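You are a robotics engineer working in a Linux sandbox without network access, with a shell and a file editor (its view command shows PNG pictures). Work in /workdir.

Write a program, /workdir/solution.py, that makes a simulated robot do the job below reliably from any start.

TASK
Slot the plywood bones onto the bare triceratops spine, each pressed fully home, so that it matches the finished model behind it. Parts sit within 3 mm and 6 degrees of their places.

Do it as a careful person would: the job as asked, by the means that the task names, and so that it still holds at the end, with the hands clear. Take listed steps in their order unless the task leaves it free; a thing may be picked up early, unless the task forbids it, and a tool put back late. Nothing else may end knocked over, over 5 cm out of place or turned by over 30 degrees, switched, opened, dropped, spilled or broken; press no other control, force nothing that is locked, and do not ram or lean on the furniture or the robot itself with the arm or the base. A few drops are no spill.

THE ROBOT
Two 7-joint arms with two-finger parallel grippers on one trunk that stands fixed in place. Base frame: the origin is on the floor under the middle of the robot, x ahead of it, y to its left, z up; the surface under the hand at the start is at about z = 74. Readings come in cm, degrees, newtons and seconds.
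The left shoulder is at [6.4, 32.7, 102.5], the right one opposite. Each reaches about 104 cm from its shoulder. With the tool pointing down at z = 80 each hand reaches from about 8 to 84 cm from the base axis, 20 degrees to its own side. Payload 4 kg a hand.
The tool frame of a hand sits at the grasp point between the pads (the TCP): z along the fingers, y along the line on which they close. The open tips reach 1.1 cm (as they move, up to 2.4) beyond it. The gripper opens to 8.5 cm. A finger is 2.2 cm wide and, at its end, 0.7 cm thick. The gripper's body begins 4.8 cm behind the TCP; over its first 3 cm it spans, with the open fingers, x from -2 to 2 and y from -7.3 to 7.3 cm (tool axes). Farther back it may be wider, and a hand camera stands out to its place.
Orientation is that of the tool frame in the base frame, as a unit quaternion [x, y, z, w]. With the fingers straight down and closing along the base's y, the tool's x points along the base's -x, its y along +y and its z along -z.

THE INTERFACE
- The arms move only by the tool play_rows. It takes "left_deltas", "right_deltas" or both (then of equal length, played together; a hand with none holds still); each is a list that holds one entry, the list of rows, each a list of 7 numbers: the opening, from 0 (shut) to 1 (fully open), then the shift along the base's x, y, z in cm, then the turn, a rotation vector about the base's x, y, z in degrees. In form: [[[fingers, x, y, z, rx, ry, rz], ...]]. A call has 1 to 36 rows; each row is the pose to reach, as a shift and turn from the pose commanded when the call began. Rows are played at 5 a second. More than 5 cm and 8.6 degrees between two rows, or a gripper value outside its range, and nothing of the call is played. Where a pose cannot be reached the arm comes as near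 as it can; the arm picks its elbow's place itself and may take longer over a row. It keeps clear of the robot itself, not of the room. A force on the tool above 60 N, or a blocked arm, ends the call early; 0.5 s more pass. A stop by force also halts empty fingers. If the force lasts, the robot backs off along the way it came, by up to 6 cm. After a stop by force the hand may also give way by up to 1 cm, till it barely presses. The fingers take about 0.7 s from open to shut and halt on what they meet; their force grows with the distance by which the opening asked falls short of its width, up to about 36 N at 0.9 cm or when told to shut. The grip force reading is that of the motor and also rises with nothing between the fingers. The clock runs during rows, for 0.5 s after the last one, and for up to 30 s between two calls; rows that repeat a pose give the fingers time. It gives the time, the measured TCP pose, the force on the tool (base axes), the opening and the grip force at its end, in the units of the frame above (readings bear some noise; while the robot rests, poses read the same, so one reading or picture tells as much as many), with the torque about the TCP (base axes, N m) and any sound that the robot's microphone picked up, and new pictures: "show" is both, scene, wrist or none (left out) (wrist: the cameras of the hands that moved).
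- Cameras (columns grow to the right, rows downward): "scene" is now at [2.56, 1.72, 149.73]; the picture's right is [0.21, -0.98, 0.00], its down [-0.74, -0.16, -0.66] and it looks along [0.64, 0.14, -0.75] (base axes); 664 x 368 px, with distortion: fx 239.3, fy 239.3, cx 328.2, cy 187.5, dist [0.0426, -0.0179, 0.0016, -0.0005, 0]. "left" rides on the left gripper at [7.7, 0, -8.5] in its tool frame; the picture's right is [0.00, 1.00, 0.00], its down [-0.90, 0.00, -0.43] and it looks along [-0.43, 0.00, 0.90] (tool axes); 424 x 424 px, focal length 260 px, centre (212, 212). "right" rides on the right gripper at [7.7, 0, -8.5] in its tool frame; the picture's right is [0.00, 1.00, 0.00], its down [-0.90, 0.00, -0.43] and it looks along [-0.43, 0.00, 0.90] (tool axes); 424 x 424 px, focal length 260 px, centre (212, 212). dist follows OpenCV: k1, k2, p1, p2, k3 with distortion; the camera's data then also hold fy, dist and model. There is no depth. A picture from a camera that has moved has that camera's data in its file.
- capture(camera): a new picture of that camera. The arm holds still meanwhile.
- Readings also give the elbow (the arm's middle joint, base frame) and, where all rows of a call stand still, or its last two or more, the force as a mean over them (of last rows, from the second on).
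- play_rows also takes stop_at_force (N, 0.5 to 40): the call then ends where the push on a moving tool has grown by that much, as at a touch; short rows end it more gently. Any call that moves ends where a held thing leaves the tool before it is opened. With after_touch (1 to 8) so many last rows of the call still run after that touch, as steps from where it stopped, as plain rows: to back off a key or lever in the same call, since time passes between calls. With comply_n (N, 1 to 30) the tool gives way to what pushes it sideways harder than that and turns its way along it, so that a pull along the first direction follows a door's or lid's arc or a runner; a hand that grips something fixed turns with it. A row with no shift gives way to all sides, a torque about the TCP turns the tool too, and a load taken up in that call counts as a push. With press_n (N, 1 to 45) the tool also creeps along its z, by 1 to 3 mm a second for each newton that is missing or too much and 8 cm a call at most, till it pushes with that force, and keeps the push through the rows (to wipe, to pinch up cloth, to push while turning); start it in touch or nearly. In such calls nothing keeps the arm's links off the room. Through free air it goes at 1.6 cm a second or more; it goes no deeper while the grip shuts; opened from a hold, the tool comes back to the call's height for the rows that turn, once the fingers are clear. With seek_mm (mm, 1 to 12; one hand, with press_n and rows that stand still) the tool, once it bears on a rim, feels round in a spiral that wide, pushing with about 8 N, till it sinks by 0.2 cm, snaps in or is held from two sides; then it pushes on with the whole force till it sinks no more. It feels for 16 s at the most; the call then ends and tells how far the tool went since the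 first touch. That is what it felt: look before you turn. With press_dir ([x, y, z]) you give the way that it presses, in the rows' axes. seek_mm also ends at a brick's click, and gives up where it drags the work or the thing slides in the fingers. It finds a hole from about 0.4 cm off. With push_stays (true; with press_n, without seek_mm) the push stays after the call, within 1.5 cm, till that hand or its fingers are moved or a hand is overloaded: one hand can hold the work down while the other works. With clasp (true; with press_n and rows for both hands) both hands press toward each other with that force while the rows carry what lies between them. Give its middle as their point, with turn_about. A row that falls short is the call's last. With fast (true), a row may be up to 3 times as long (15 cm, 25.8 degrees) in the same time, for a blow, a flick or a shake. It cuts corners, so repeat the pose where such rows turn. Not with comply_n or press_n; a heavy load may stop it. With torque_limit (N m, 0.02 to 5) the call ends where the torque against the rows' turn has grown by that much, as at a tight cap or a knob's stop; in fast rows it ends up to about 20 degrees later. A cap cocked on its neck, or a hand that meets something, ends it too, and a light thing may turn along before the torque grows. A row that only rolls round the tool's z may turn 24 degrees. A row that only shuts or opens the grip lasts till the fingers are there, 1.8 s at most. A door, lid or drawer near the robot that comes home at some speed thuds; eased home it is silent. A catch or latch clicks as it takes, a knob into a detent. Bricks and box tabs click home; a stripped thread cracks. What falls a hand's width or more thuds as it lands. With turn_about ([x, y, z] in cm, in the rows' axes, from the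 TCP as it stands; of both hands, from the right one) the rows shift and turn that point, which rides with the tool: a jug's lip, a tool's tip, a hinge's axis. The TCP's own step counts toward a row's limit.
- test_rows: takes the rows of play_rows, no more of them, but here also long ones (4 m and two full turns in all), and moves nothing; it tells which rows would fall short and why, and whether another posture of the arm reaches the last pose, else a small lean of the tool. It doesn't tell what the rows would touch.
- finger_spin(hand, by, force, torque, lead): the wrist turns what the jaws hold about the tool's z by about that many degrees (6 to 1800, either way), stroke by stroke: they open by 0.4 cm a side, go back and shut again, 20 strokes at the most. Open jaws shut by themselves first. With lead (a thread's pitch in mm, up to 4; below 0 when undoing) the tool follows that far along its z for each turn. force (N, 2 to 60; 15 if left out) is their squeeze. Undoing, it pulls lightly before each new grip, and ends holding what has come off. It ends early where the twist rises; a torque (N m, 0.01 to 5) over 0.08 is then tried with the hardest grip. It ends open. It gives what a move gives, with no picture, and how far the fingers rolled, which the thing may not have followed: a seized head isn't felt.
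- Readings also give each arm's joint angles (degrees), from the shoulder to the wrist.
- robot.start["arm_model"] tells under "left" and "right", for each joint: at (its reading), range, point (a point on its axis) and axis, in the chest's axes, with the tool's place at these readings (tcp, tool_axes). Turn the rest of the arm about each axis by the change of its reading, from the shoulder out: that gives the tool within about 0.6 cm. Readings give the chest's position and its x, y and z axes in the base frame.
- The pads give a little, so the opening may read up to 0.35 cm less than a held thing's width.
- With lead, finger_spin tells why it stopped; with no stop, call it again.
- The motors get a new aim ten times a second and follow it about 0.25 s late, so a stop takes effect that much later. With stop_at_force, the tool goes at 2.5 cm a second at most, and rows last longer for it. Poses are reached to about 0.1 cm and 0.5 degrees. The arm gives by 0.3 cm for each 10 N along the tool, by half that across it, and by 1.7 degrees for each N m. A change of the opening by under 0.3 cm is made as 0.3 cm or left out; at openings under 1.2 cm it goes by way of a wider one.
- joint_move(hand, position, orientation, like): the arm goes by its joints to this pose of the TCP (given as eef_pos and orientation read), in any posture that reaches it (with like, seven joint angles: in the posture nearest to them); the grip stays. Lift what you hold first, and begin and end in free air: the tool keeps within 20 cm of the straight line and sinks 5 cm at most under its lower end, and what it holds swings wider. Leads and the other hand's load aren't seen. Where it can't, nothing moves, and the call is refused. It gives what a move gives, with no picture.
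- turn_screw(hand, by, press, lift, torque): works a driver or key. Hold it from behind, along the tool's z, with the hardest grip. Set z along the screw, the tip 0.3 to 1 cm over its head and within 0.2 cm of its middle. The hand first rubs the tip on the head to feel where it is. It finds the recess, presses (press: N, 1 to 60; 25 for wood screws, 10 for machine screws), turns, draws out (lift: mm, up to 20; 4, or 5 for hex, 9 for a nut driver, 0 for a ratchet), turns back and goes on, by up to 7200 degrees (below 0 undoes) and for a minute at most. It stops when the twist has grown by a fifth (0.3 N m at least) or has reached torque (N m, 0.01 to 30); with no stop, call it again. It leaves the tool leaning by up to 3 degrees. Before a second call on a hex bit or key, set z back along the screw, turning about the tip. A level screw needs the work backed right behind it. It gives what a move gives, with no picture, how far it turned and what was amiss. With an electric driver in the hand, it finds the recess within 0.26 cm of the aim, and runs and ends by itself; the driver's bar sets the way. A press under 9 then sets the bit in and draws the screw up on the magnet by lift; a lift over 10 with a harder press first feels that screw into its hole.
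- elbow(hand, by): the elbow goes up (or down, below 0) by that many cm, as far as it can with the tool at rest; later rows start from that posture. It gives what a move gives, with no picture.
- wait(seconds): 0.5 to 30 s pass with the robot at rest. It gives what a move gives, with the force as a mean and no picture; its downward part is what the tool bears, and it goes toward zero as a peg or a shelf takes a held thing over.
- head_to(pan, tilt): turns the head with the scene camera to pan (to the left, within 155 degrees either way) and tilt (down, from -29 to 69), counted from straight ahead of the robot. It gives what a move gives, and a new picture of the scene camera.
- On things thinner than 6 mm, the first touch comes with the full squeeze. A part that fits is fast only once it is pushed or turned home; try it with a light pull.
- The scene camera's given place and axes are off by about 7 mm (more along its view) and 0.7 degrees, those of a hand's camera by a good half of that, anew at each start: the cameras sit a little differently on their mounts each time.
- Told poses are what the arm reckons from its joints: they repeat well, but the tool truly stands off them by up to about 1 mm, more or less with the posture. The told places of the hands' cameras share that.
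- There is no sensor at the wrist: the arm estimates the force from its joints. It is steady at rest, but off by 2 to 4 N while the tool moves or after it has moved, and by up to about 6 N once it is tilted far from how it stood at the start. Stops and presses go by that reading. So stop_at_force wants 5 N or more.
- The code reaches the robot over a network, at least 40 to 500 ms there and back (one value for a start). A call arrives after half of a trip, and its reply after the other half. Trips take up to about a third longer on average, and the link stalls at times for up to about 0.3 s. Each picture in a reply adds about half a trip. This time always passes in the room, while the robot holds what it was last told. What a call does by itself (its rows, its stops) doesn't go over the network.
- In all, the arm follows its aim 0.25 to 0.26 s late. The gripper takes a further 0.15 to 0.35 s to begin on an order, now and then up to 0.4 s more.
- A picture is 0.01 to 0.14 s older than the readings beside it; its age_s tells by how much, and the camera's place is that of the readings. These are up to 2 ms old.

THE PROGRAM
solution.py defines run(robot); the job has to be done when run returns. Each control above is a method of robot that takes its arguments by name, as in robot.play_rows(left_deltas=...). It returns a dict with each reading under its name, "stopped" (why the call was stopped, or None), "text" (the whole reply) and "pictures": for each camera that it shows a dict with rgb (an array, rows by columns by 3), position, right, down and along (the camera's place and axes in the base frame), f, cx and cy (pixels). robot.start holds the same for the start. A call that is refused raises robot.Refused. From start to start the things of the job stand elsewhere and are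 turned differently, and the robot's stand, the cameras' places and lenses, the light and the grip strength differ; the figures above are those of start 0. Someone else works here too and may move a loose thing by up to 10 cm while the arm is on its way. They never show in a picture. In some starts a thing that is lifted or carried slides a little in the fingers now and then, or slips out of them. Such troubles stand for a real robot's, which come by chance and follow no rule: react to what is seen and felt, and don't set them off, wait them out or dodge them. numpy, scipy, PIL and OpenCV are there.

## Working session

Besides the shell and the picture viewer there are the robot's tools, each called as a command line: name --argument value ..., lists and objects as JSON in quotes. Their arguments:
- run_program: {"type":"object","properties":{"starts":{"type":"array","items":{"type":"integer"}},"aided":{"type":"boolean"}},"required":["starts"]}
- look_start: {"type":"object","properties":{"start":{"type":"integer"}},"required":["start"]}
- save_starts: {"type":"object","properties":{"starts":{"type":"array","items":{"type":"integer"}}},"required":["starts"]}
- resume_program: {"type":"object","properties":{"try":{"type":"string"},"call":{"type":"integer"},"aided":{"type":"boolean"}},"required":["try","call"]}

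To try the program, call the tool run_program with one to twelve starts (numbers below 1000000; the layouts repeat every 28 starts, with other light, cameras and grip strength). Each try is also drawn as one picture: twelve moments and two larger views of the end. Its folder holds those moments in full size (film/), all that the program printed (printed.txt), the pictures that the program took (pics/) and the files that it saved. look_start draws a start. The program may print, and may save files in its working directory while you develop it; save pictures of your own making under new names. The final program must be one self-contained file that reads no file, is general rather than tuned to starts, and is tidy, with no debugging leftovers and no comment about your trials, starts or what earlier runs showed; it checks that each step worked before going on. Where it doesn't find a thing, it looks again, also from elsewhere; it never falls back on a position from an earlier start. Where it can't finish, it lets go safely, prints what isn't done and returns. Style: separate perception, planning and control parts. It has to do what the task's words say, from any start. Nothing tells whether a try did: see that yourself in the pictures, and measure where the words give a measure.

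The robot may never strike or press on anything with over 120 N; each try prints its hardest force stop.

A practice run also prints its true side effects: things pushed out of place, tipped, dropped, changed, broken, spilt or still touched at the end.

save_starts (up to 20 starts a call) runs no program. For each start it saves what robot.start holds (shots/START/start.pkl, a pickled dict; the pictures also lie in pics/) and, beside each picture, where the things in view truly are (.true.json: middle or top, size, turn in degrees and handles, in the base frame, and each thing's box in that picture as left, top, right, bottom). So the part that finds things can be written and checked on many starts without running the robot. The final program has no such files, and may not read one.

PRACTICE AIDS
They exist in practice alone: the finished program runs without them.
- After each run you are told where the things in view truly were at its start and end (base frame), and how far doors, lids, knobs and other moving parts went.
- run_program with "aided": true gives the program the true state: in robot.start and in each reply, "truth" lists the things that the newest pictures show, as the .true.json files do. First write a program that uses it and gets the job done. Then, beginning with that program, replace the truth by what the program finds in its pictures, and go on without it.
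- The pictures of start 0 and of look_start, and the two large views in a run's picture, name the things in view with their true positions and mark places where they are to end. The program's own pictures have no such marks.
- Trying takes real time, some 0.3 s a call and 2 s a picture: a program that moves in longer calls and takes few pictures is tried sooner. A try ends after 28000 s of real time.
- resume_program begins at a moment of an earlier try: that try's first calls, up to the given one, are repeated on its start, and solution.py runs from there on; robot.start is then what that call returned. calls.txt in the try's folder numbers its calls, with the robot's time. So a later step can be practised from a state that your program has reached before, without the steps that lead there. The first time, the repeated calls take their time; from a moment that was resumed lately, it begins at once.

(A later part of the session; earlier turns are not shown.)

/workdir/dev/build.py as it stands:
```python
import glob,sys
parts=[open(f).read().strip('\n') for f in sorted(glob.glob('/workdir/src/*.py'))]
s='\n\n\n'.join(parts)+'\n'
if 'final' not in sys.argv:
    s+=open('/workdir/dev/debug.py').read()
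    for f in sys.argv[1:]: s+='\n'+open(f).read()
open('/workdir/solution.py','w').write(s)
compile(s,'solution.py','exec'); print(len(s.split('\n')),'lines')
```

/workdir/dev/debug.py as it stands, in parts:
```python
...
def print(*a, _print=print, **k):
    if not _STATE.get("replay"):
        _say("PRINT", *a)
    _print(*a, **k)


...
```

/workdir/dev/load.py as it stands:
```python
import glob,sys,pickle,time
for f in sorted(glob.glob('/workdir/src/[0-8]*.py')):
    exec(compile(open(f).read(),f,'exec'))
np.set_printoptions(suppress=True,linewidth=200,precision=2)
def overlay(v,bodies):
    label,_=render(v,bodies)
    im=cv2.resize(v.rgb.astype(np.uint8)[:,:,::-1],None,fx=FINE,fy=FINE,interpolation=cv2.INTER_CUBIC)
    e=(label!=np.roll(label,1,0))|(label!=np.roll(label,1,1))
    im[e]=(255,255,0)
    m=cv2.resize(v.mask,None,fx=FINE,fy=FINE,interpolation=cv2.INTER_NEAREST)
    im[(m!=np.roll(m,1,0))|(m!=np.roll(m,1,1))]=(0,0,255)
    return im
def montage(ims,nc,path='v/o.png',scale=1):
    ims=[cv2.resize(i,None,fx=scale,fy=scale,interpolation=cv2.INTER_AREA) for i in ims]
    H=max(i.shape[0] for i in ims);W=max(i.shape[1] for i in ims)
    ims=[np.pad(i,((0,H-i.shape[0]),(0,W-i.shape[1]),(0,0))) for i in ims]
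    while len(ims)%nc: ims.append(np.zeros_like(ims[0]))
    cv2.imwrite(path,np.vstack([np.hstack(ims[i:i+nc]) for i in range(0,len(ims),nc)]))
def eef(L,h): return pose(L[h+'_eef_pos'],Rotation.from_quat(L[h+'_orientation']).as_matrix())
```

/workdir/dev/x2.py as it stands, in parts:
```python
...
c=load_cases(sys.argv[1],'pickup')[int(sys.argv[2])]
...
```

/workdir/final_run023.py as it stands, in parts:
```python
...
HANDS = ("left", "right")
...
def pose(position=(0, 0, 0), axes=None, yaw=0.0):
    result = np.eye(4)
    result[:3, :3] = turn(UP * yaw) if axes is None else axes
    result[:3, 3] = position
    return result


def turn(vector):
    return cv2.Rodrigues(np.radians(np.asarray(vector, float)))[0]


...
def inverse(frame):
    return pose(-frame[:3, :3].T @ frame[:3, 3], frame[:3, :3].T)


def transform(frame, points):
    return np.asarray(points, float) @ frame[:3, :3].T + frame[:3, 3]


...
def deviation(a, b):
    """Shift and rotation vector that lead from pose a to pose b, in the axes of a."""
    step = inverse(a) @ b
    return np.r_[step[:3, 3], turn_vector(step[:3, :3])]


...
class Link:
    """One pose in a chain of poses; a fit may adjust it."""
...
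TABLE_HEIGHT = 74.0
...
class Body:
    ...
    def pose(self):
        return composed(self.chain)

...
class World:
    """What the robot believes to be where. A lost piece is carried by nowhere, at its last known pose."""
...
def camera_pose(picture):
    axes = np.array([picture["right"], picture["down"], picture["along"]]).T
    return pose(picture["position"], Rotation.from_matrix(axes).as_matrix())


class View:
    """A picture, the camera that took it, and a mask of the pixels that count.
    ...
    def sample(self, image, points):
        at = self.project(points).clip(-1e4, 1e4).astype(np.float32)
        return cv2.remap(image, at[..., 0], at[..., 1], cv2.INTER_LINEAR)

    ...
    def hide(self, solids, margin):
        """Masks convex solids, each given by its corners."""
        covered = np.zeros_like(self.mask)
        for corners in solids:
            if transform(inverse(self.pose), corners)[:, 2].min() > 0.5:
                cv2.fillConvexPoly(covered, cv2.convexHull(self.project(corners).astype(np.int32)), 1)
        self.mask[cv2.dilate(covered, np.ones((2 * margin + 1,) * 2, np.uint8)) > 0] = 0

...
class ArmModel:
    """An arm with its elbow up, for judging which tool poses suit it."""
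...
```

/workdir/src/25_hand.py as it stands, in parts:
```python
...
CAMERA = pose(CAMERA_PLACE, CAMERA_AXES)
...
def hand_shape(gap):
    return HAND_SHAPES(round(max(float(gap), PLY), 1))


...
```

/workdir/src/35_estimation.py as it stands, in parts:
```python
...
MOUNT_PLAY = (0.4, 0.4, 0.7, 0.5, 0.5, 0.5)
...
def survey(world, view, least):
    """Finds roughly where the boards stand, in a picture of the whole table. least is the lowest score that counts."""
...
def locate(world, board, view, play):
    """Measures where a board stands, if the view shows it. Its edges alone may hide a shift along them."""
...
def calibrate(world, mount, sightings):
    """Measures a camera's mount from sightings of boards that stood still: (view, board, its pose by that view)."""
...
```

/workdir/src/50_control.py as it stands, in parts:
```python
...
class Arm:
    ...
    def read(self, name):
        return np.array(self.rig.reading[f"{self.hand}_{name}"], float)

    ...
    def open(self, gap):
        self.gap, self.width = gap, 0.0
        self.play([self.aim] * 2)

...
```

```bash
cd /workdir && export OMP_NUM_THREADS=1 OPENBLAS_NUM_THREADS=1 && nproc && ls runs | tail -60 | tr '\n' ' '; ls runs/*/log.pkl | wc -l; cat > dev/b4.py <<'E'
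"""calibration under large made-up mount errors, from logged pictures"""
import sys,pickle,glob,os
exec(open('/workdir/dev/load.py').read())
from multiprocessing import Pool
def one(a):
    path,seed=a
    start,log=pickle.load(open(path+'/log.pkl','rb'))
    rng=np.random.default_rng(seed)
    out=[]
    w=World()
    sc=[r for n,k,r in log if n=='head_to'][0]
    survey(w,View(sc['pictures']['scene'],Link()),0.1)
    if not all(b.found for b in w.boards): return path,'survey'
    class R: pass
    for h in HANDS:
        caps=[r for n,k,r in log if n=='capture' and k['camera']==h][:4]
        model=ArmModel(start,h)
        holder=min(w.holders,key=lambda b:np.linalg.norm(b.link.pose[:3,3]-model.shoulder))
        res=[]
        rough={b:b.link.pose.copy() for b in w.boards}
        a=rng.uniform(0,6.28)
        big=pose((1.0*np.cos(a),1.0*np.sin(a),rng.uniform(-1.2,1.2)),turn(rng.normal(0,.3,3)))
        for err in (np.eye(4),big):
            for b in w.boards: b.link.pose=rough[b].copy(); b.measured=False
            mount=Link(); S=[]
            for r,b in zip(caps,(holder,holder,w.spine,w.spine)):
                p=dict(r['pictures'][h]); tool=camera_pose(p)@inverse(CAMERA); c=camera_pose(p)@err
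                p.update(position=c[:3,3],right=c[:3,0],down=c[:3,1],along=c[:3,2])
                v=View(p,mount); own=hand_shape(8.5)
                v.hide(transform(tool,own.corners[:own.seen_by_own_camera]),14)
                if locate(w,b,v,MOUNT_PLAY): S.append((v,b,b.link.pose))
            rating=len(S)>=3 and calibrate(w,mount,S)
            res.append((len(S),rating,err@mount.pose,mount.pose))
        out.append(f"{h} n {res[0][0]},{res[1][0]} rating {res[0][1]:.2f},{res[1][1]:.2f} mount {deviation(np.eye(4),res[1][3])} diff {deviation(res[0][2],res[1][2])}")
    return path,out
if __name__=='__main__':
    paths=[os.path.dirname(p) for p in sorted(glob.glob('runs/0[123]*/log.pkl'))][-int(sys.argv[1]):]
    with Pool(int(sys.argv[2])) as P:
        for p,o in P.imap(one,[(p,i) for i,p in enumerate(paths)]):
            print(p,*o,sep='\n   ',flush=True)
E
timeout 560 python3 dev/b4.py 16 4
```

```text
1
019_start126 019_start127 019_start128 019_start129 020_start130 020_start131 020_start132 020_start133 020_start134 020_start135 020_start136 020_start137 020_start138 020_start139 020_start140 020_start141 021_start126 021_start135 021_start140 022_start109 022_start113 022_start114 022_start116 022_start117 022_start120 022_start128 022_start140 023_start142 023_start143 023_start144 023_start145 023_start146 023_start147 023_start148 023_start149 023_start150 023_start151 023_start152 023_start153 024_start154 024_start155 024_start156 024_start157 024_start158 024_start159 024_start160 024_start161 024_start162 024_start163 024_start164 024_start165 025_start166 025_start167 025_start168 025_start169 026_start167 034_start1012 034_start1016 034_start167 034_start24 103
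runs/021_start126
   left n 4,4 rating 0.67,0.67 mount [ 1.    0.77  0.78 -0.16 -0.12 -0.01] diff [-0.04 -0.07  0.01 -0.1   0.08 -0.14]
   right n 4,4 rating 0.62,0.61 mount [-1.04  0.71  0.87 -0.37  0.25  0.25] diff [ 0.09 -0.01 -0.04 -0.05 -0.05 -0.19]
runs/021_start135
   left n 4,4 rating 0.65,0.65 mount [ 0.36 -0.01 -1.82  0.02  0.32 -0.71] diff [-0.03  0.01  0.    0.02  0.03  0.05]
   right n 4,4 rating 0.62,0.60 mount [ 1.52 -0.65 -0.58 -0.3   0.01 -0.16] diff [ 0.03  0.02  0.01  0.04 -0.06  0.05]
runs/021_start140
   left n 4,4 rating 0.66,0.65 mount [ 0.57 -1.18  0.73  0.24  0.41 -0.18] diff [ 0.19  0.01 -0.01  0.02 -0.35  0.41]
   right n 4,4 rating 0.67,0.67 mount [0.03 0.86 0.48 0.23 0.18 0.08] diff [-0.02 -0.04 -0.01 -0.06  0.05 -0.07]
runs/022_start109
   left n 4,4 rating 0.69,0.69 mount [-1.06 -0.36  1.42 -0.24 -0.17  0.08] diff [ 0.    0.02  0.    0.04 -0.01 -0.11]
   right n 4,4 rating 0.66,0.66 mount [ 0.96 -0.28  0.55  0.37  0.18 -0.77] diff [ 0.03  0.06  0.    0.11 -0.12  0.4 ]
runs/022_start113
   left n 4,4 rating 0.64,0.62 mount [-1.32  0.58  1.15 -0.69  0.22  0.31] diff [-0.05  0.03  0.01  0.04  0.1  -0.32]
   right n 4,4 rating 0.68,0.67 mount [ 0.79 -0.59 -1.78 -0.09  0.05  0.06] diff [ 0.07  0.03 -0.02  0.05 -0.13  0.16]
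runs/022_start114
   left n 4,4 rating 0.65,0.66 mount [-0.29  0.76 -0.5  -0.1  -0.27 -0.08] diff [ 0.02 -0.    0.01  0.   -0.03  0.13]
   right n 4,4 rating 0.70,0.70 mount [ 0.61 -0.57  0.59  0.45  0.07 -0.34] diff [-0.01  0.04 -0.01  0.05  0.01  0.21]
runs/022_start116
   left n 4,4 rating 0.65,0.63 mount [ 1.15  0.01 -0.25  0.93  0.02 -0.37] diff [ 0.05 -0.09 -0.01 -0.16 -0.07  0.1 ]
   right n 4,4 rating 0.65,0.66 mount [ 0.31 -0.84 -1.1   0.1   0.   -0.  ] diff [-0.05  0.15  0.02  0.26  0.07  0.15]
runs/022_start117
   left n 4,4 rating 0.67,0.67 mount [ 0.    0.73 -0.83  0.09  0.15 -0.06] diff [-0.06 -0.06  0.02 -0.1   0.09 -0.17]
   right n 4,4 rating 0.65,0.65 mount [-0.73  0.99  1.36 -0.35  0.33 -0.11] diff [ 0.01  0.07  0.    0.13 -0.    0.02]
runs/022_start120
   left n 4,4 rating 0.59,0.58 mount [ 0.34 -0.96 -1.99  0.16  0.34  0.36] diff [-0.05 -0.05 -0.01 -0.08  0.12 -0.37]
   right n 4,4 rating 0.67,0.67 mount [ 1.14 -0.54  0.21  0.15  0.08 -0.25] diff [ 0.06  0.04 -0.01  0.08 -0.11  0.26]
runs/022_start128
   left n 4,4 rating 0.67,0.66 mount [-0.84  0.36  0.72  0.49 -0.52 -0.35] diff [-0.07 -0.07 -0.   -0.13  0.12  0.01]
   right n 4,4 rating 0.69,0.70 mount [-0.93  0.11 -0.2   0.43  0.2  -0.06] diff [ 0.05 -0.02  0.01 -0.03 -0.06 -0.02]
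runs/022_start140
   left n 4,4 rating 0.66,0.66 mount [-0.59  0.07  0.97  0.3  -0.12  0.02] diff [ 0.05 -0.   -0.   -0.01 -0.07 -0.01]
   right n 4,4 rating 0.66,0.66 mount [-0.74 -0.85 -0.71  0.28  0.08  0.04] diff [-0.02 -0.01 -0.   -0.01  0.04 -0.09]
runs/026_start167
   left n 4,4 rating 0.67,0.67 mount [-0.58 -0.64 -1.31 -0.71 -0.02 -0.28] diff [ 0.09  0.05  0.    0.08 -0.14 -0.05]
   right n 4,4 rating 0.69,0.70 mount [-0.73  0.87 -0.56 -0.32  0.03  0.19] diff [ 0.03 -0.1  -0.04 -0.18  0.02 -0.3 ]
runs/034_start1012
   left n 4,4 rating 0.67,0.65 mount [ 0.42 -0.28 -0.29 -0.56 -0.28 -0.34] diff [-0.    0.03  0.01  0.06  0.    0.14]
   right n 0,0 rating 0.00,0.00 mount [0. 0. 0. 0. 0. 0.] diff [ 0.12  0.99  0.41 -0.4  -0.03  0.3 ]
runs/034_start1016
   left n 4,4 rating 0.70,0.68 mount [-0.74  0.41 -0.78 -0.27 -0.05 -0.17] diff [ 0.08 -0.02  0.03 -0.01 -0.13  0.22]
   right n 4,4 rating 0.67,0.67 mount [-0.42  0.54 -1.56  0.07  0.11 -0.27] diff [ 0.1  -0.02  0.   -0.02 -0.18  0.24]
runs/034_start167
   left n 4,4 rating 0.68,0.68 mount [-0.33  0.86 -0.98 -0.07  0.58 -0.05] diff [ 0.14 -0.08 -0.01 -0.15 -0.25  0.22]
   right n 4,4 rating 0.69,0.69 mount [ 0.98  0.77 -2.16 -0.38  0.14 -0.03] diff [-0.14 -0.07  0.02 -0.11  0.27 -0.28]
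runs/034_start24
   left n 4,4 rating 0.63,0.63 mount [ 0.22  0.7  -1.88  0.43  0.42  0.07] diff [-0.03 -0.13  0.02 -0.19  0.04 -0.02]
   right n 4,4 rating 0.69,0.66 mount [-0.75 -0.73 -1.74 -0.16  0.03  0.13] diff [ 0.11  0.1  -0.    0.17 -0.19  0.44]
```

```bash
cd /workdir && export OMP_NUM_THREADS=1 OPENBLAS_NUM_THREADS=1 && grep -n -B14 "PRINT" runs/034_start167/trace.txt | cut -c1-190 | head -90
```

```text
364-      =  cpu 0.8
365-    > pinch  right [ 63.  -34.3  84.8]
366-      #125 t363 r 2r [ 62.99 -34.26  96.85] F [0.8 1.4 0.1] gap 1.96 [20, 42, 33, 65, -12, 78, -84] 
367-      #126 t369 r 21r [ 63.09 -34.23  84.81] F [-0.6 -1.  -0.4] gap 1.96 [20, 49, 31, 75, -15, 62, -84] 
368-      #127 t371 r 2r [ 63.09 -34.22  84.83] F [-0.5 -1.1 -0.3] gap 0.59 [20, 49, 31, 75, -15, 62, -84] 
369-      = True cpu 0.0
370-    #128 t373 r 5r [ 63.1  -34.22  86.29] F [ 0.3 -1.1 -2.2] gap 0.59 [20, 48, 31, 74, -14, 63, -84] 
371-    holds foreleg right tilt 10 tool in piece [ 0.64  0.   10.07] pad 1.5
372-    = None cpu 3.6
373-  > hover  right foreleg
374-    #129 t377 l 17r [ 35.37  52.08 105.04] F [ 0.7 -0.9 -0.1] gap 8.47 [-31, 6, 2, 99, 0, 74, 1] 
375-    #130 t381 r 28r [ 66.66 -10.03 101.58] F [ 1.3 -0.2  0.4] gap 0.0 [27, 46, 14, 44, -8, 85, -35] STOP stopped in row 18 (right hand): the held thing left the tool; the commanded pose 
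376-    TROUBLE the piece slipped out of the right hand
377-  TROUBLE the piece slipped out of the right hand
378:PRINT foreleg: the piece slipped out of the right hand
--
514-  > hover  right foreleg
515-    #180 t544 l 18r [ 35.42  52.12 105.03] F [ 0.  -1.  -0.7] gap 1.47 [-13, 6, 22, 99, -3, 75, 4] 
516-    #181 t550 r 28r [ 72.15   2.27 101.5 ] F [ 1.5 -0.6 -0.3] gap 0.59 [29, 59, 11, 17, -12, 89, 9] 
517-    > watch  right foreleg
518-      #182 t554 l 13r [66.46 17.75 97.82] F [-0.5 -0.9  0.3] gap 8.5 [1, 34, 8, 90, -60, 53, -33] 
519-    #183 capture {'camera': 'right'}
520-    #184 capture {'camera': 'left'}
521-    > gauge  foreleg  
522-      fit [0.65] slack [-0.04 -0.03 -0.11  0.02 -0.04 -0.02]
523-      spine [65.33  1.59 74.  ] 35.3 ERR [0.03 0.09] 0.3
524-      grip [ 0.24  0.02 -0.37 -0.   -1.22  0.03] mounted [-0. -0.  0.] [ 0.1 -0.  -0. ]
525-      piece off seat [-0.02  0.08 13.98 -0.33 -6.59 -0.07]
526-    TROUBLE the grasp does not suit its seat
527-  TROUBLE the grasp does not suit its seat
528:PRINT foreleg: the grasp does not suit its seat
--
576-  > hover  right foreleg
577-    #214 t638 r 26r [ 71.01   1.68 101.92] F [ 0.  -1.2  0.4] gap 0.59 [25, 54, -2, 27, -5, 83, 0] 
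578-    #215 t639 r 4r [ 72.21   2.28 101.43] F [ 2.3 -0.2 -1.7] gap 0.59 [27, 59, 0, 17, -1, 88, 7] 
579-    > watch  right foreleg
580-      #216 t643 l 13r [66.51 17.75 97.81] F [-0.2 -0.1  0.2] gap 8.5 [-6, 34, -2, 89, -54, 49, -37] 
581-    #217 capture {'camera': 'right'}
582-    #218 capture {'camera': 'left'}
583-    > gauge  foreleg  
584-      fit [0.64] slack [-0.02 -0.04 -0.11  0.03 -0.02 -0.  ]
585-      spine [65.35  1.61 74.  ] 35.2 ERR [0.05 0.11] 0.2
586-      grip [ 0.45  0.02 -0.26 -0.03 -1.82  0.03] mounted [-0. -0.  0.] [ 0. -0. -0.]
587-      piece off seat [ 0.16  0.09 14.05 -0.59 -7.42 -0.1 ]
588-    TROUBLE the grasp does not suit its seat
589-  TROUBLE the grasp does not suit its seat
590:PRINT foreleg: the grasp does not suit its seat
--
723-  > hover  left middle rib
724-    #285 t809 r 20r [ 35.44 -51.99 105.04] F [ 0.9 -0.5 -0.7] gap 0.0 [-24, 6, 11, 99, -1, 75, 1] 
725-    #286 t815 l 24r [62.5  -0.68 99.18] F [0.  0.7 1.1] gap 0.59 [28, 56, -13, 27, 11, 97, 21] 
726-    > watch  left middle rib
727-      #287 t819 r 17r [ 54.74 -14.05 101.16] F [-0.9 -0.8 -2. ] gap 8.5 [6, 18, 0, 102, -39, 46, -101] 
728-    #288 capture {'camera': 'left'}
729-    #289 capture {'camera': 'right'}
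730-    > gauge  middle rib  
731-      fit [0.67] slack [-0.04 -0.01 -0.07  0.04 -0.02 -0.1 ]
732-      spine [65.34  1.62 73.98] 35.3 ERR [0.04 0.12] 0.3
733-      grip [ 0.21 -0.02 -1.18  0.02 -0.22  0.  ] mounted [ 0.2  0.  -0. ] [0.1 0.  0. ]
734-      piece off seat [ 0.28 -0.05  8.41  0.1  -0.03  0.03]
735-    TROUBLE the grasp does not suit its seat
736-  TROUBLE the grasp does not suit its seat
737:PRINT middle rib: the grasp does not suit its seat
--
1053-> is_due  foreleg True
1054-  = False cpu 0.0
1055-> is_due  foreleg True
1056-  = False cpu 0.0
1057-> is_due  middle rib True
1058-  = False cpu 0.0
1059-> is_due  long rib True
1060-  = False cpu 0.0
1061-> is_due  short rib True
1062-  = False cpu 0.0
1063-> is_due  frill True
1064-  = False cpu 0.0
1065-#407 t1107 l 16r [ 35.39  52.03 105.02] F [ 0.  -0.3  0.4] gap 1.47 [-41, 7, -9, 99, 1, 75, -1] 
1066-#408 t1111 r 15r [ 35.38 -52.05 105.04] F [ 1.1  0.7 -0.2] gap 8.5 [-12, 6, 24, 100, -3, 74, 4] 
1067:PRINT done 10 CPU 183 calls 408 t 1110.9
```

```bash
cd /workdir && export OMP_NUM_THREADS=1 OPENBLAS_NUM_THREADS=1 && cat > dev/b5.py <<'E'
import pickle,glob,sys,os
exec(open('/workdir/dev/load.py').read())
rows=[]
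for s in sorted(int(os.path.basename(p)) for p in glob.glob('shots/*')):
    d=pickle.load(open(f'shots/{s}/start.pkl','rb'))
    for h in ('scene','left','right'):
        im=d['pictures'][h]['rgb'].astype(np.float32)
        g=im.mean(2)
        noise=np.median(np.abs(g-cv2.GaussianBlur(g,(0,0),1.0)))*1.48
        e1=np.abs(cv2.Laplacian(cv2.GaussianBlur(g,(0,0),.6),cv2.CV_32F)); e2=np.abs(cv2.Laplacian(cv2.GaussianBlur(g,(0,0),2),cv2.CV_32F))
        top=e2>np.quantile(e2,.98); sharp=e1[top].mean()/e2[top].mean()
        v=View(d['pictures'][h],Link())
        area=np.stack(np.broadcast_arrays(np.arange(38.0,88)[:,None],np.arange(-50.0,50),TABLE_HEIGHT),-1)
        t=v.sample(v.rgb,area)[v.sample(v.mask.astype(np.float32),area)>.99]
        t=np.median(t,0) if len(t)>100 else np.full(3,np.nan)
        rows.append((s,h,t[1],np.log(t[0]/t[1]),np.log(t[2]/t[1]),noise,sharp,(im.max(2)>250).mean()))
for h in ('scene','left','right'):
    R=[r for r in rows if r[1]==h and np.isfinite(r[2])]
    for i,n in enumerate(('bright','r/g','b/g','noise','sharp','sat'),2):
        R.sort(key=lambda r:r[i])
        f=lambda rs:' '.join(f'{r[0]}:{r[i]:.2f}' for r in rs)
        print(h,n,'LOW',f(R[:4]),'| med %.2f |'%R[len(R)//2][i],'HIGH',f(R[-4:]))
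E
python3 dev/b5.py
```

```text
scene bright LOW 109:45.44 1094:46.00 1:47.07 1077:48.80 | med 60.21 | HIGH 9:73.79 149:77.06 1013:77.50 1051:83.90
scene r/g LOW 1091:-0.08 161:-0.05 1008:-0.04 1041:-0.03 | med 0.04 | HIGH 26:0.16 169:0.17 1097:0.18 1045:0.19
scene b/g LOW 1066:-0.19 1070:-0.19 1053:-0.19 1058:-0.18 | med -0.08 | HIGH 1052:0.00 1093:0.00 1041:0.01 1008:0.01
scene noise LOW 1048:0.64 1031:0.64 1078:0.65 1054:0.70 | med 1.19 | HIGH 152:1.97 12:2.01 1089:2.03 1052:2.08
scene sharp LOW 1048:2.42 1097:2.45 1091:2.46 104:2.46 | med 2.67 | HIGH 154:3.40 167:3.51 1059:3.56 101:3.81
scene sat LOW 104:0.00 10:0.00 1034:0.00 1036:0.00 | med 0.00 | HIGH 1026:0.16 149:0.17 1051:0.20 9:0.24
left bright LOW 1087:49.58 1001:56.81 1015:61.00 1027:62.13 | med 107.64 | HIGH 142:137.30 1083:139.11 11:140.76 1078:156.50
left r/g LOW 161:-0.04 1052:-0.03 17:-0.03 1075:-0.02 | med 0.05 | HIGH 103:0.12 106:0.12 162:0.13 1066:0.15
left b/g LOW 1070:-0.21 162:-0.20 1013:-0.18 1019:-0.18 | med -0.08 | HIGH 1009:-0.00 1025:0.00 1093:0.00 1052:0.01
left noise LOW 1066:0.59 16:0.61 1027:0.63 105:0.63 | med 1.14 | HIGH 1008:1.98 1065:2.08 1061:2.09 9:2.12
left sharp LOW 145:2.03 1036:2.05 159:2.07 101:2.07 | med 2.39 | HIGH 23:2.78 1039:2.79 1001:2.79 1085:3.31
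left sat LOW 162:0.00 16:0.00 1050:0.00 107:0.00 | med 0.01 | HIGH 106:0.12 9:0.12 165:0.13 1033:0.14
right bright LOW 20:50.22 1059:53.96 7:57.34 1:59.45 | med 110.82 | HIGH 1057:142.11 27:143.58 161:143.67 14:152.64
right r/g LOW 104:-0.11 1015:-0.10 143:-0.04 1087:-0.04 | med 0.04 | HIGH 165:0.10 146:0.13 2:0.14 1010:0.24
right b/g LOW 1024:-0.22 14:-0.21 102:-0.20 1010:-0.20 | med -0.08 | HIGH 1072:-0.00 1025:-0.00 1041:0.00 1093:0.01
right noise LOW 1077:0.63 1087:0.65 1048:0.66 1040:0.67 | med 1.14 | HIGH 1042:1.89 161:2.00 1038:2.00 1017:2.06
right sharp LOW 1082:2.03 1064:2.08 109:2.09 105:2.11 | med 2.35 | HIGH 100:2.77 1019:2.78 14:2.83 1022:2.85
right sat LOW 1064:0.00 1073:0.00 1087:0.00 1072:0.00 | med 0.02 | HIGH 1013:0.10 14:0.11 164:0.11 1010:0.13
```

```bash
cd /workdir && python3 dev/build.py final && awk 'length>124' solution.py | wc -l && cp solution.py final_run035.py && rm -rf src_ctx12 && cp -r src src_ctx12 && cat dev/check.py && head -3 dev/end024.txt
```

```text
2756 lines
0
"""End poses as told after each run: spine, mid, long, short, hip, hind, hind, shoulder, fore, fore, frill (x y z yaw)."""
import sys, numpy as np
WANT = {  # in the spine's frame (x from its middle, |y|, z)
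 'mid':(-3.625,0,85.4),'long':(-0.825,0,84.6),'short':(1.975,0,85.8),'hip':(-6.425,0,86.1),'hind':(-7.33,3.5,81.8),
 'shoulder':(4.775,0,85.6),'fore':(5.7,3.5,81.4),'frill':(8.175,0,86.1)}
NAMES=['mid','long','short','hip','hind','hind','shoulder','fore','fore','frill']
for line in open(sys.argv[1]):
    start,rest=line.split(':'); v=np.array(rest.replace(';',' ').split(),float).reshape(11,4)
    a=np.radians(v[0,3]); R=np.array([[np.cos(a),np.sin(a)],[-np.sin(a),np.cos(a)]])
    errs,angs,sides=[],[],{}
    for n,p in zip(NAMES,v[1:]):
        xy=R@(p[:2]-v[0,:2]); w=WANT[n]
        errs.append(np.linalg.norm([xy[0]-w[0],abs(xy[1])-w[1],p[2]-w[2]]))
        per=360 if n in('hind','fore') else 180
        angs.append(abs((p[3]-v[0,3]+per/2)%per-per/2)); sides.setdefault(n,[]).append(np.sign(xy[1]))
    print(start,'worst %.1f mm (%s), %d deg'%(10*max(errs),NAMES[int(np.argmax(errs))],max(angs)),'legs on both sides',sum(sides['hind'])==0==sum(sides['fore']))
154: 67.1 -2.5 80.8 -86; 66.9 1.0 85.4 94; 67.0 -1.8 84.6 94; 67.2 -4.6 85.8 94; 66.7 3.8 86.1 -86; 70.1 4.9 81.8 -87; 63.1 4.5 81.8 -86; 67.4 -7.4 85.6 94; 70.9 -8.1 81.4 -86; 64.0 -8.5 81.4 -86; 67.6 -10.7 86.1 94
155: 61.6 -7.6 80.8 -76; 60.7 -4.2 85.4 -75; 61.4 -6.9 84.6 -75; 62.1 -9.6 85.8 -75; 60.0 -1.5 86.1 -76; 63.2 0.2 81.8 -76; 56.4 -1.5 81.8 -76; 62.8 -12.3 85.6 -75; 59.7 -14.1 81.4 -75; 66.5 -12.4 81.4 -75; 63.7 -15.6 86.1 104
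156: 59.7 -12.2 80.8 156; 63.0 -13.7 85.4 156; 60.4 -12.5 84.6 -24; 57.9 -11.4 85.8 -24; 65.5 -14.9 86.1 156; 64.8 -18.4 81.8 156; 67.7 -12.0 81.8 156; 55.3 -10.2 85.6 156; 53.0 -13.0 81.4 155; 55.9 -6.6 81.4 156; 52.2 -8.8 86.1 156
```

run_program --starts '[1051,1094,1091,1045,1066,1070,1078,1010,1052,1013,1048,1036]'

```text
start 1051: the program ran to its end; ended at 746 s after 283 calls; force stops 0; side effects: none; picture: runs/035_start1051/film.png
truly, at the start (base frame, cm): dinosaur spine middle [61.6, -7.6, 80.8], turned -76.0 degrees; middle rib middle [59.0, 29.4, 78.1], turned -178.0 degrees; long rib middle [63.3, 30.3, 78.9], turned -178.0 degrees; short rib middle [54.6, 29.2, 77.4], turned -178.0 degrees; brown hip bone middle [63.7, 20.8, 77.3], turned -178.0 degrees; green hind leg middle [68.8, -32.7, 79.6], turned -91.0 degrees; green hind leg middle [68.7, -40.7, 79.6], turned -91.0 degrees; yellow shoulder bone middle [59.3, 20.6, 77.3], turned -178.0 degrees; blue foreleg middle [63.8, -32.7, 79.3], turned -91.0 degrees; blue foreleg middle [63.7, -40.7, 79.3], turned -91.0 degrees; orange frill middle [55.0, 19.9, 77.7], turned -178.0 degrees; bone holder middle [59.2, 24.6, 74.9], turned -88.0 degrees; leg holder middle [66.3, -36.7, 74.9], turned -91.0 degrees
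truly, at the end (base frame, cm): dinosaur spine middle [61.6, -7.6, 80.8], turned -76.0 degrees; middle rib middle [60.7, -4.2, 85.4], turned -76.0 degrees; long rib middle [61.4, -6.9, 84.6], turned -76.0 degrees; short rib middle [62.1, -9.6, 85.8], turned 104.0 degrees; brown hip bone middle [60.0, -1.5, 86.1], turned -76.0 degrees; green hind leg middle [63.2, 0.2, 81.8], turned -77.0 degrees; green hind leg middle [56.4, -1.5, 81.8], turned -76.0 degrees; yellow shoulder bone middle [62.8, -12.3, 85.6], turned -75.0 degrees; blue foreleg middle [59.7, -14.1, 81.4], turned -75.0 degrees; blue foreleg middle [66.5, -12.4, 81.4], turned -75.0 degrees; orange frill middle [63.7, -15.6, 86.1], turned 104.0 degrees
short rib: the grasp does not suit its seat

start 1094: the program ran to its end; ended at 861 s after 288 calls; force stops 0; side effects: none; picture: runs/035_start1094/film.png
truly, at the start (base frame, cm): dinosaur spine middle [59.0, -4.0, 80.8], turned -178.0 degrees; middle rib middle [69.0, 39.1, 78.1], turned 160.0 degrees; long rib middle [73.4, 38.3, 78.9], turned 160.0 degrees; short rib middle [64.8, 40.6, 77.4], turned 160.0 degrees; brown hip bone middle [70.1, 29.4, 77.3], turned 160.0 degrees; green hind leg middle [67.7, -28.4, 79.6], turned -113.0 degrees; green hind leg middle [64.5, -35.7, 79.6], turned -113.0 degrees; yellow shoulder bone middle [66.0, 30.9, 77.3], turned 160.0 degrees; blue foreleg middle [63.1, -26.4, 79.3], turned -113.0 degrees; blue foreleg middle [59.9, -33.7, 79.3], turned -113.0 degrees; orange frill middle [61.7, 31.9, 77.7], turned 160.0 degrees; bone holder middle [67.4, 34.6, 74.9], turned -110.0 degrees; leg holder middle [63.8, -31.0, 74.9], turned -113.0 degrees
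truly, at the end (base frame, cm): dinosaur spine middle [59.0, -4.0, 80.8], turned -178.0 degrees; middle rib middle [62.6, -3.8, 85.4], turned 2.0 degrees; long rib middle [59.8, -3.9, 84.6], turned 2.0 degrees; short rib middle [57.0, -4.0, 85.8], turned 2.0 degrees; brown hip bone middle [65.4, -3.7, 86.1], turned 2.0 degrees; green hind leg middle [66.1, -0.2, 81.8], turned -178.0 degrees; green hind leg middle [66.4, -7.2, 81.8], turned -178.0 degrees; yellow shoulder bone middle [54.2, -4.1, 85.6], turned 2.0 degrees; blue foreleg middle [53.1, -0.7, 81.4], turned -177.0 degrees; blue foreleg middle [53.4, -7.7, 81.4], turned -178.0 degrees; orange frill middle [50.8, -4.3, 86.1], turned 2.0 degrees
hip bone: the piece slipped out of the left hand

start 1091: the program ran to its end; ended at 620 s after 250 calls; force stops 0; side effects: none; picture: runs/035_start1091/film.png
truly, at the start (base frame, cm): dinosaur spine middle [68.5, 3.4, 80.8], turned 35.0 degrees; middle rib middle [67.1, 42.8, 78.1], turned -152.0 degrees; long rib middle [70.7, 45.5, 78.9], turned -152.0 degrees; short rib middle [63.2, 40.7, 77.4], turned -152.0 degrees; brown hip bone middle [75.1, 37.1, 77.3], turned -152.0 degrees; green hind leg middle [68.5, -25.9, 79.6], turned -93.0 degrees; green hind leg middle [68.1, -33.9, 79.6], turned -93.0 degrees; yellow shoulder bone middle [71.2, 35.0, 77.3], turned -152.0 degrees; blue foreleg middle [63.5, -25.7, 79.3], turned -93.0 degrees; blue foreleg middle [63.1, -33.7, 79.3], turned -93.0 degrees; orange frill middle [67.6, 32.5, 77.7], turned -152.0 degrees; leg holder middle [65.8, -29.8, 74.9], turned -93.0 degrees
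truly, at the end (base frame, cm): dinosaur spine middle [65.3, 1.5, 80.8], turned 35.0 degrees; middle rib middle [62.4, -0.6, 85.4], turned -144.0 degrees; long rib middle [64.7, 1.0, 84.6], turned -145.0 degrees; short rib middle [67.0, 2.6, 85.8], turned -145.0 degrees; brown hip bone middle [60.1, -2.2, 86.1], turned -145.0 degrees; green hind leg middle [61.4, -5.6, 81.8], turned 36.0 degrees; green hind leg middle [57.4, 0.2, 81.8], turned 35.0 degrees; yellow shoulder bone middle [69.3, 4.3, 85.6], turned -145.0 degrees; blue foreleg middle [72.1, 2.0, 81.4], turned 36.0 degrees; blue foreleg middle [68.0, 7.7, 81.4], turned 35.0 degrees; orange frill middle [72.0, 6.2, 86.1], turned -144.0 degrees

start 1045: the program ran to its end; ended at 768 s after 269 calls; force stops 0; side effects: none; picture: runs/035_start1045/film.png
truly, at the start (base frame, cm): dinosaur spine middle [70.9, 2.1, 80.8], turned -94.0 degrees; middle rib middle [56.2, 35.5, 78.1], turned -169.0 degrees; long rib middle [60.4, 37.0, 78.9], turned -169.0 degrees; short rib middle [51.9, 34.7, 77.4], turned -169.0 degrees; brown hip bone middle [62.1, 27.7, 77.3], turned -169.0 degrees; green hind leg middle [71.3, -23.2, 79.6], turned -62.0 degrees; green hind leg middle [75.1, -30.3, 79.6], turned -62.0 degrees; yellow shoulder bone middle [57.8, 26.9, 77.3], turned -169.0 degrees; blue foreleg middle [66.9, -25.6, 79.3], turned -62.0 degrees; blue foreleg middle [70.7, -32.6, 79.3], turned -62.0 degrees; orange frill middle [53.6, 25.6, 77.7], turned -169.0 degrees; bone holder middle [57.1, 30.8, 74.9], turned -79.0 degrees
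truly, at the end (base frame, cm): dinosaur spine middle [66.8, 2.1, 80.8], turned -94.0 degrees; middle rib middle [67.0, 5.6, 85.4], turned -94.0 degrees; long rib middle [66.8, 2.8, 84.6], turned -94.0 degrees; short rib middle [66.6, 0.0, 85.8], turned -94.0 degrees; brown hip bone middle [67.2, 8.4, 86.1], turned -94.0 degrees; green hind leg middle [70.8, 9.0, 81.8], turned -94.0 degrees; green hind leg middle [63.8, 9.5, 81.8], turned -94.0 degrees; yellow shoulder bone middle [66.4, -2.8, 85.6], turned -94.0 degrees; blue foreleg middle [69.9, -4.0, 81.4], turned -94.0 degrees; blue foreleg middle [62.9, -3.5, 81.4], turned -94.0 degrees; orange frill middle [66.2, -6.2, 86.1], turned -94.0 degrees; bone holder middle [57.0, 30.8, 74.9], turned -80.0 degrees

start 1066: the program ran to its end; ended at 639 s after 259 calls; force stops 0; side effects: none; picture: runs/035_start1066/film.png
truly, at the start (base frame, cm): dinosaur spine middle [59.0, -4.0, 80.8], turned -178.0 degrees; middle rib middle [69.0, 39.1, 78.1], turned 160.0 degrees; long rib middle [73.4, 38.3, 78.9], turned 160.0 degrees; short rib middle [64.9, 40.6, 77.4], turned 160.0 degrees; brown hip bone middle [70.2, 29.4, 77.3], turned 160.0 degrees; green hind leg middle [67.7, -28.4, 79.6], turned -113.0 degrees; green hind leg middle [64.5, -35.7, 79.6], turned -113.0 degrees; yellow shoulder bone middle [66.0, 30.8, 77.3], turned 160.0 degrees; blue foreleg middle [63.1, -26.4, 79.3], turned -113.0 degrees; blue foreleg middle [59.9, -33.8, 79.3], turned -113.0 degrees; orange frill middle [61.7, 31.9, 77.7], turned 160.0 degrees; bone holder middle [67.4, 34.6, 74.9], turned -110.0 degrees; leg holder middle [63.8, -31.0, 74.9], turned -113.0 degrees
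truly, at the end (base frame, cm): dinosaur spine middle [59.0, -4.0, 80.8], turned -178.0 degrees; middle rib middle [62.6, -3.8, 85.4], turned 2.0 degrees; long rib middle [59.8, -4.0, 84.6], turned 2.0 degrees; short rib middle [57.0, -4.0, 85.8], turned 2.0 degrees; brown hip bone middle [65.4, -3.7, 86.1], turned 2.0 degrees; green hind leg middle [66.1, -0.2, 81.8], turned -178.0 degrees; green hind leg middle [66.4, -7.2, 81.8], turned -178.0 degrees; yellow shoulder bone middle [54.2, -4.2, 85.6], turned 2.0 degrees; blue foreleg middle [53.1, -0.7, 81.4], turned -178.0 degrees; blue foreleg middle [53.4, -7.7, 81.4], turned -178.0 degrees; orange frill middle [50.8, -4.3, 86.1], turned 2.0 degrees

start 1070: the program ran to its end; ended at 670 s after 248 calls; force stops 0; side effects: none; picture: runs/035_start1070/film.png
truly, at the start (base frame, cm): dinosaur spine middle [58.1, 5.7, 80.8], turned -105.0 degrees; middle rib middle [65.7, 39.5, 78.1], turned 152.0 degrees; long rib middle [69.9, 38.1, 78.9], turned 152.0 degrees; short rib middle [61.8, 41.6, 77.4], turned 152.0 degrees; brown hip bone middle [65.5, 29.7, 77.3], turned 152.0 degrees; green hind leg middle [67.3, -21.8, 79.6], turned -61.0 degrees; green hind leg middle [71.2, -28.9, 79.6], turned -61.0 degrees; yellow shoulder bone middle [61.6, 31.7, 77.3], turned 152.0 degrees; blue foreleg middle [62.9, -24.2, 79.3], turned -61.0 degrees; blue foreleg middle [66.8, -31.3, 79.3], turned -61.0 degrees; orange frill middle [57.4, 33.4, 77.7], turned 152.0 degrees; bone holder middle [63.4, 35.3, 74.9], turned -118.0 degrees; leg holder middle [67.0, -26.5, 74.9], turned -61.0 degrees; finished model middle [91.1, 5.2, 90.6], turned -116.0 degrees
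truly, at the end (base frame, cm): dinosaur spine middle [58.1, 5.7, 80.8], turned -105.0 degrees; middle rib middle [59.1, 9.2, 85.4], turned 75.0 degrees; long rib middle [58.3, 6.5, 84.6], turned 75.0 degrees; short rib middle [57.6, 3.8, 85.8], turned 75.0 degrees; brown hip bone middle [59.8, 11.9, 86.1], turned 75.0 degrees; green hind leg middle [63.4, 11.8, 81.8], turned -105.0 degrees; green hind leg middle [56.6, 13.6, 81.8], turned -105.0 degrees; yellow shoulder bone middle [56.9, 1.0, 85.6], turned 75.0 degrees; blue foreleg middle [60.0, -0.8, 81.4], turned -105.0 degrees; blue foreleg middle [53.3, 1.0, 81.4], turned -104.0 degrees; orange frill middle [56.0, -2.2, 86.1], turned 75.0 degrees; bone holder middle [63.4, 35.3, 74.9], turned -118.0 degrees

start 1078: the program ran to its end; ended at 820 s after 303 calls; force stops 0; side effects: none; picture: runs/035_start1078/film.png
truly, at the start (base frame, cm): dinosaur spine middle [71.1, -2.4, 80.8], turned -66.0 degrees; middle rib middle [68.1, 35.8, 78.1], turned 165.0 degrees; long rib middle [72.5, 35.3, 78.9], turned 165.0 degrees; short rib middle [63.8, 36.9, 77.4], turned 165.0 degrees; brown hip bone middle [70.0, 26.1, 77.3], turned 165.0 degrees; green hind leg middle [60.2, -29.2, 79.6], turned -102.0 degrees; green hind leg middle [58.5, -37.0, 79.6], turned -102.0 degrees; yellow shoulder bone middle [65.8, 27.3, 77.3], turned 165.0 degrees; blue foreleg middle [55.3, -28.1, 79.3], turned -102.0 degrees; blue foreleg middle [53.6, -36.0, 79.3], turned -102.0 degrees; orange frill middle [61.4, 27.9, 77.7], turned 165.0 degrees; leg holder middle [56.9, -32.6, 74.9], turned -102.0 degrees; bone holder middle [66.8, 31.1, 74.9], turned -105.0 degrees
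truly, at the end (base frame, cm): dinosaur spine middle [67.1, -2.6, 80.8], turned -87.0 degrees; middle rib middle [66.9, 1.0, 85.4], turned 94.0 degrees; long rib middle [67.0, -1.8, 84.6], turned -87.0 degrees; short rib middle [67.2, -4.6, 85.8], turned 93.0 degrees; brown hip bone middle [66.7, 3.8, 86.1], turned -87.0 degrees; green hind leg middle [70.1, 4.9, 81.8], turned -87.0 degrees; green hind leg middle [63.2, 4.4, 81.8], turned -87.0 degrees; yellow shoulder bone middle [67.4, -7.4, 85.6], turned 93.0 degrees; blue foreleg middle [70.9, -8.1, 81.4], turned -86.0 degrees; blue foreleg middle [63.9, -8.6, 81.4], turned -87.0 degrees; orange frill middle [67.6, -10.8, 86.1], turned 94.0 degrees; leg holder middle [54.7, -28.9, 74.9], turned -83.0 degrees
long rib: the grasp does not suit its seat

start 1010: the program ran to its end; ended at 730 s after 262 calls; force stops 0; side effects: none; picture: runs/035_start1010/film.png
truly, at the start (base frame, cm): dinosaur spine middle [59.0, -4.0, 80.8], turned -178.0 degrees; middle rib middle [69.0, 39.1, 78.1], turned 160.0 degrees; long rib middle [73.4, 38.3, 78.9], turned 160.0 degrees; short rib middle [64.9, 40.6, 77.4], turned 160.0 degrees; brown hip bone middle [70.2, 29.4, 77.3], turned 160.0 degrees; green hind leg middle [67.7, -28.4, 79.6], turned -113.0 degrees; green hind leg middle [64.5, -35.7, 79.6], turned -113.0 degrees; yellow shoulder bone middle [66.0, 30.8, 77.3], turned 160.0 degrees; blue foreleg middle [63.1, -26.4, 79.3], turned -113.0 degrees; blue foreleg middle [59.9, -33.8, 79.3], turned -113.0 degrees; orange frill middle [61.7, 31.9, 77.7], turned 160.0 degrees; leg holder middle [63.8, -31.0, 74.9], turned -113.0 degrees; bone holder middle [67.4, 34.6, 74.9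], turned -110.0 degrees
truly, at the end (base frame, cm): dinosaur spine middle [59.0, -4.0, 80.8], turned -178.0 degrees; middle rib middle [62.6, -3.8, 85.4], turned 2.0 degrees; long rib middle [59.8, -3.9, 84.6], turned 2.0 degrees; short rib middle [57.0, -4.0, 85.8], turned 2.0 degrees; brown hip bone middle [65.4, -3.7, 86.1], turned 2.0 degrees; green hind leg middle [66.1, -0.2, 81.8], turned -178.0 degrees; green hind leg middle [66.4, -7.2, 81.8], turned -178.0 degrees; yellow shoulder bone middle [54.2, -4.2, 85.6], turned 2.0 degrees; blue foreleg middle [53.1, -0.7, 81.4], turned -178.0 degrees; blue foreleg middle [53.4, -7.7, 81.4], turned -178.0 degrees; orange frill middle [50.8, -4.3, 86.1], turned 2.0 degrees

start 1052: the program ran to its end; ended at 675 s after 247 calls; force stops 0; side effects: none; picture: runs/035_start1052/film.png
truly, at the start (base frame, cm): dinosaur spine middle [59.7, -12.2, 80.8], turned 156.0 degrees; middle rib middle [70.0, 19.0, 78.1], turned 159.0 degrees; long rib middle [74.3, 18.1, 78.9], turned 159.0 degrees; short rib middle [65.9, 20.5, 77.4], turned 159.0 degrees; brown hip bone middle [71.0, 9.2, 77.3], turned 159.0 degrees; green hind leg middle [60.6, -33.4, 79.6], turned -72.0 degrees; green hind leg middle [63.0, -41.0, 79.6], turned -72.0 degrees; yellow shoulder bone middle [66.9, 10.7, 77.3], turned 159.0 degrees; blue foreleg middle [55.8, -34.9, 79.3], turned -72.0 degrees; blue foreleg middle [58.2, -42.5, 79.3], turned -72.0 degrees; orange frill middle [62.6, 11.8, 77.7], turned 159.0 degrees; leg holder middle [59.4, -37.9, 74.9], turned -72.0 degrees
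truly, at the end (base frame, cm): dinosaur spine middle [59.7, -12.2, 80.8], turned 156.0 degrees; middle rib middle [63.0, -13.7, 85.4], turned 156.0 degrees; long rib middle [60.4, -12.5, 84.6], turned -24.0 degrees; short rib middle [57.9, -11.4, 85.8], turned -24.0 degrees; brown hip bone middle [65.5, -14.8, 86.1], turned 156.0 degrees; green hind leg middle [64.9, -18.4, 81.8], turned 156.0 degrees; green hind leg middle [67.7, -12.0, 81.8], turned 156.0 degrees; yellow shoulder bone middle [55.3, -10.2, 85.6], turned 156.0 degrees; blue foreleg middle [53.0, -13.0, 81.4], turned 155.0 degrees; blue foreleg middle [55.9, -6.6, 81.4], turned 156.0 degrees; orange frill middle [52.2, -8.8, 86.1], turned 155.0 degrees; leg holder middle [59.4, -37.9, 74.9], turned -72.0 degrees

start 1013: the program ran to its end; ended at 624 s after 237 calls; force stops 0; side effects: none; picture: runs/035_start1013/film.png
truly, at the start (base frame, cm): dinosaur spine middle [50.4, 17.3, 80.8], turned 157.0 degrees; middle rib middle [46.1, 46.9, 78.1], turned -154.0 degrees; long rib middle [49.7, 49.4, 78.9], turned -154.0 degrees; short rib middle [42.1, 45.0, 77.4], turned -154.0 degrees; brown hip bone middle [53.9, 40.9, 77.3], turned -154.0 degrees; green hind leg middle [51.4, -20.4, 79.6], turned -125.0 degrees; green hind leg middle [46.9, -27.0, 79.6], turned -125.0 degrees; yellow shoulder bone middle [49.9, 39.0, 77.3], turned -154.0 degrees; blue foreleg middle [47.3, -17.5, 79.3], turned -125.0 degrees; blue foreleg middle [42.8, -24.1, 79.3], turned -125.0 degrees; orange frill middle [46.2, 36.6, 77.7], turned -154.0 degrees; leg holder middle [47.1, -22.2, 74.9], turned -125.0 degrees; bone holder middle [48.2, 42.6, 74.9], turned -64.0 degrees
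truly, at the end (base frame, cm): dinosaur spine middle [50.4, 17.3, 80.8], turned 157.0 degrees; middle rib middle [53.7, 16.0, 85.4], turned 157.0 degrees; long rib middle [51.1, 17.1, 84.6], turned 157.0 degrees; short rib middle [48.5, 18.1, 85.8], turned 157.0 degrees; brown hip bone middle [56.3, 14.9, 86.1], turned 157.0 degrees; green hind leg middle [58.4, 17.8, 81.8], turned 158.0 degrees; green hind leg middle [55.7, 11.3, 81.8], turned 157.0 degrees; yellow shoulder bone middle [46.0, 19.2, 85.6], turned 157.0 degrees; blue foreleg middle [46.4, 22.8, 81.4], turned 157.0 degrees; blue foreleg middle [43.7, 16.4, 81.4], turned 157.0 degrees; orange frill middle [42.8, 20.5, 86.1], turned 157.0 degrees; bone holder middle [48.2, 42.5, 74.9], turned -65.0 degrees; leg holder middle [47.2, -22.3, 74.9], turned -125.0 degrees

start 1048: the program ran to its end; ended at 570 s after 238 calls; force stops 0; side effects: none; picture: runs/035_start1048/film.png
truly, at the start (base frame, cm): dinosaur spine middle [51.2, 2.2, 80.8], turned -135.0 degrees; middle rib middle [45.9, 42.2, 78.1], turned -158.0 degrees; long rib middle [49.7, 44.5, 78.9], turned -158.0 degrees; short rib middle [41.8, 40.6, 77.4], turned -158.0 degrees; brown hip bone middle [53.2, 35.7, 77.3], turned -158.0 degrees; green hind leg middle [63.9, -25.4, 79.6], turned -78.0 degrees; green hind leg middle [65.6, -33.2, 79.6], turned -78.0 degrees; yellow shoulder bone middle [49.2, 34.1, 77.3], turned -158.0 degrees; blue foreleg middle [59.0, -26.5, 79.3], turned -78.0 degrees; blue foreleg middle [60.7, -34.3, 79.3], turned -78.0 degrees; orange frill middle [45.3, 32.0, 77.7], turned -158.0 degrees; bone holder middle [47.7, 37.8, 74.9], turned -68.0 degrees; leg holder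 middle [62.3, -29.8, 74.9], turned -78.0 degrees; finished model middle [90.7, 4.1, 90.6], turned -115.0 degrees
truly, at the end (base frame, cm): dinosaur spine middle [51.2, 2.2, 80.8], turned -135.0 degrees; middle rib middle [53.7, 4.7, 85.4], turned -135.0 degrees; long rib middle [51.7, 2.7, 84.6], turned -135.0 degrees; short rib middle [49.8, 0.8, 85.8], turned -135.0 degrees; brown hip bone middle [55.7, 6.7, 86.1], turned -136.0 degrees; green hind leg middle [58.8, 4.8, 81.8], turned -135.0 degrees; green hind leg middle [53.9, 9.8, 81.8], turned -135.0 degrees; yellow shoulder bone middle [47.8, -1.2, 85.6], turned -135.0 degrees; blue foreleg middle [49.5, -4.4, 81.4], turned -135.0 degrees; blue foreleg middle [44.6, 0.6, 81.4], turned -135.0 degrees; orange frill middle [45.3, -3.6, 86.1], turned -135.0 degrees; bone holder middle [47.6, 37.8, 74.9], turned -68.0 degrees

start 1036: the program ran to its end; ended at 708 s after 260 calls; force stops 0; side effects: none; picture: runs/035_start1036/film.png
truly, at the start (base frame, cm): dinosaur spine middle [68.0, 10.4, 80.8], turned -164.0 degrees; middle rib middle [66.2, 39.8, 78.1], turned 160.0 degrees; long rib middle [70.5, 38.9, 78.9], turned 160.0 degrees; short rib middle [62.0, 41.3, 77.4], turned 160.0 degrees; brown hip bone middle [67.2, 30.0, 77.3], turned 160.0 degrees; green hind leg middle [64.5, -10.8, 79.6], turned -94.0 degrees; green hind leg middle [64.0, -18.8, 79.6], turned -94.0 degrees; yellow shoulder bone middle [63.1, 31.5, 77.3], turned 160.0 degrees; blue foreleg middle [59.6, -10.4, 79.3], turned -94.0 degrees; blue foreleg middle [59.0, -18.4, 79.3], turned -94.0 degrees; orange frill middle [58.8, 32.5, 77.7], turned 160.0 degrees; bone holder middle [64.5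, 35.2, 74.9], turned -110.0 degrees; leg holder middle [61.8, -14.6, 74.9], turned -94.0 degrees
truly, at the end (base frame, cm): dinosaur spine middle [64.2, 10.5, 80.8], turned -164.0 degrees; middle rib middle [67.6, 11.4, 85.4], turned 16.0 degrees; long rib middle [64.9, 10.7, 84.6], turned 16.0 degrees; short rib middle [62.2, 9.9, 85.8], turned 16.0 degrees; brown hip bone middle [70.3, 12.2, 86.1], turned 16.0 degrees; green hind leg middle [70.2, 15.8, 81.8], turned -164.0 degrees; green hind leg middle [72.1, 9.1, 81.8], turned -165.0 degrees; yellow shoulder bone middle [59.5, 9.2, 85.6], turned 16.0 degrees; blue foreleg middle [57.6, 12.3, 81.4], turned -164.0 degrees; blue foreleg middle [59.5, 5.5, 81.4], turned -164.0 degrees; orange frill middle [56.2, 8.2, 86.1], turned 15.0 degrees
```

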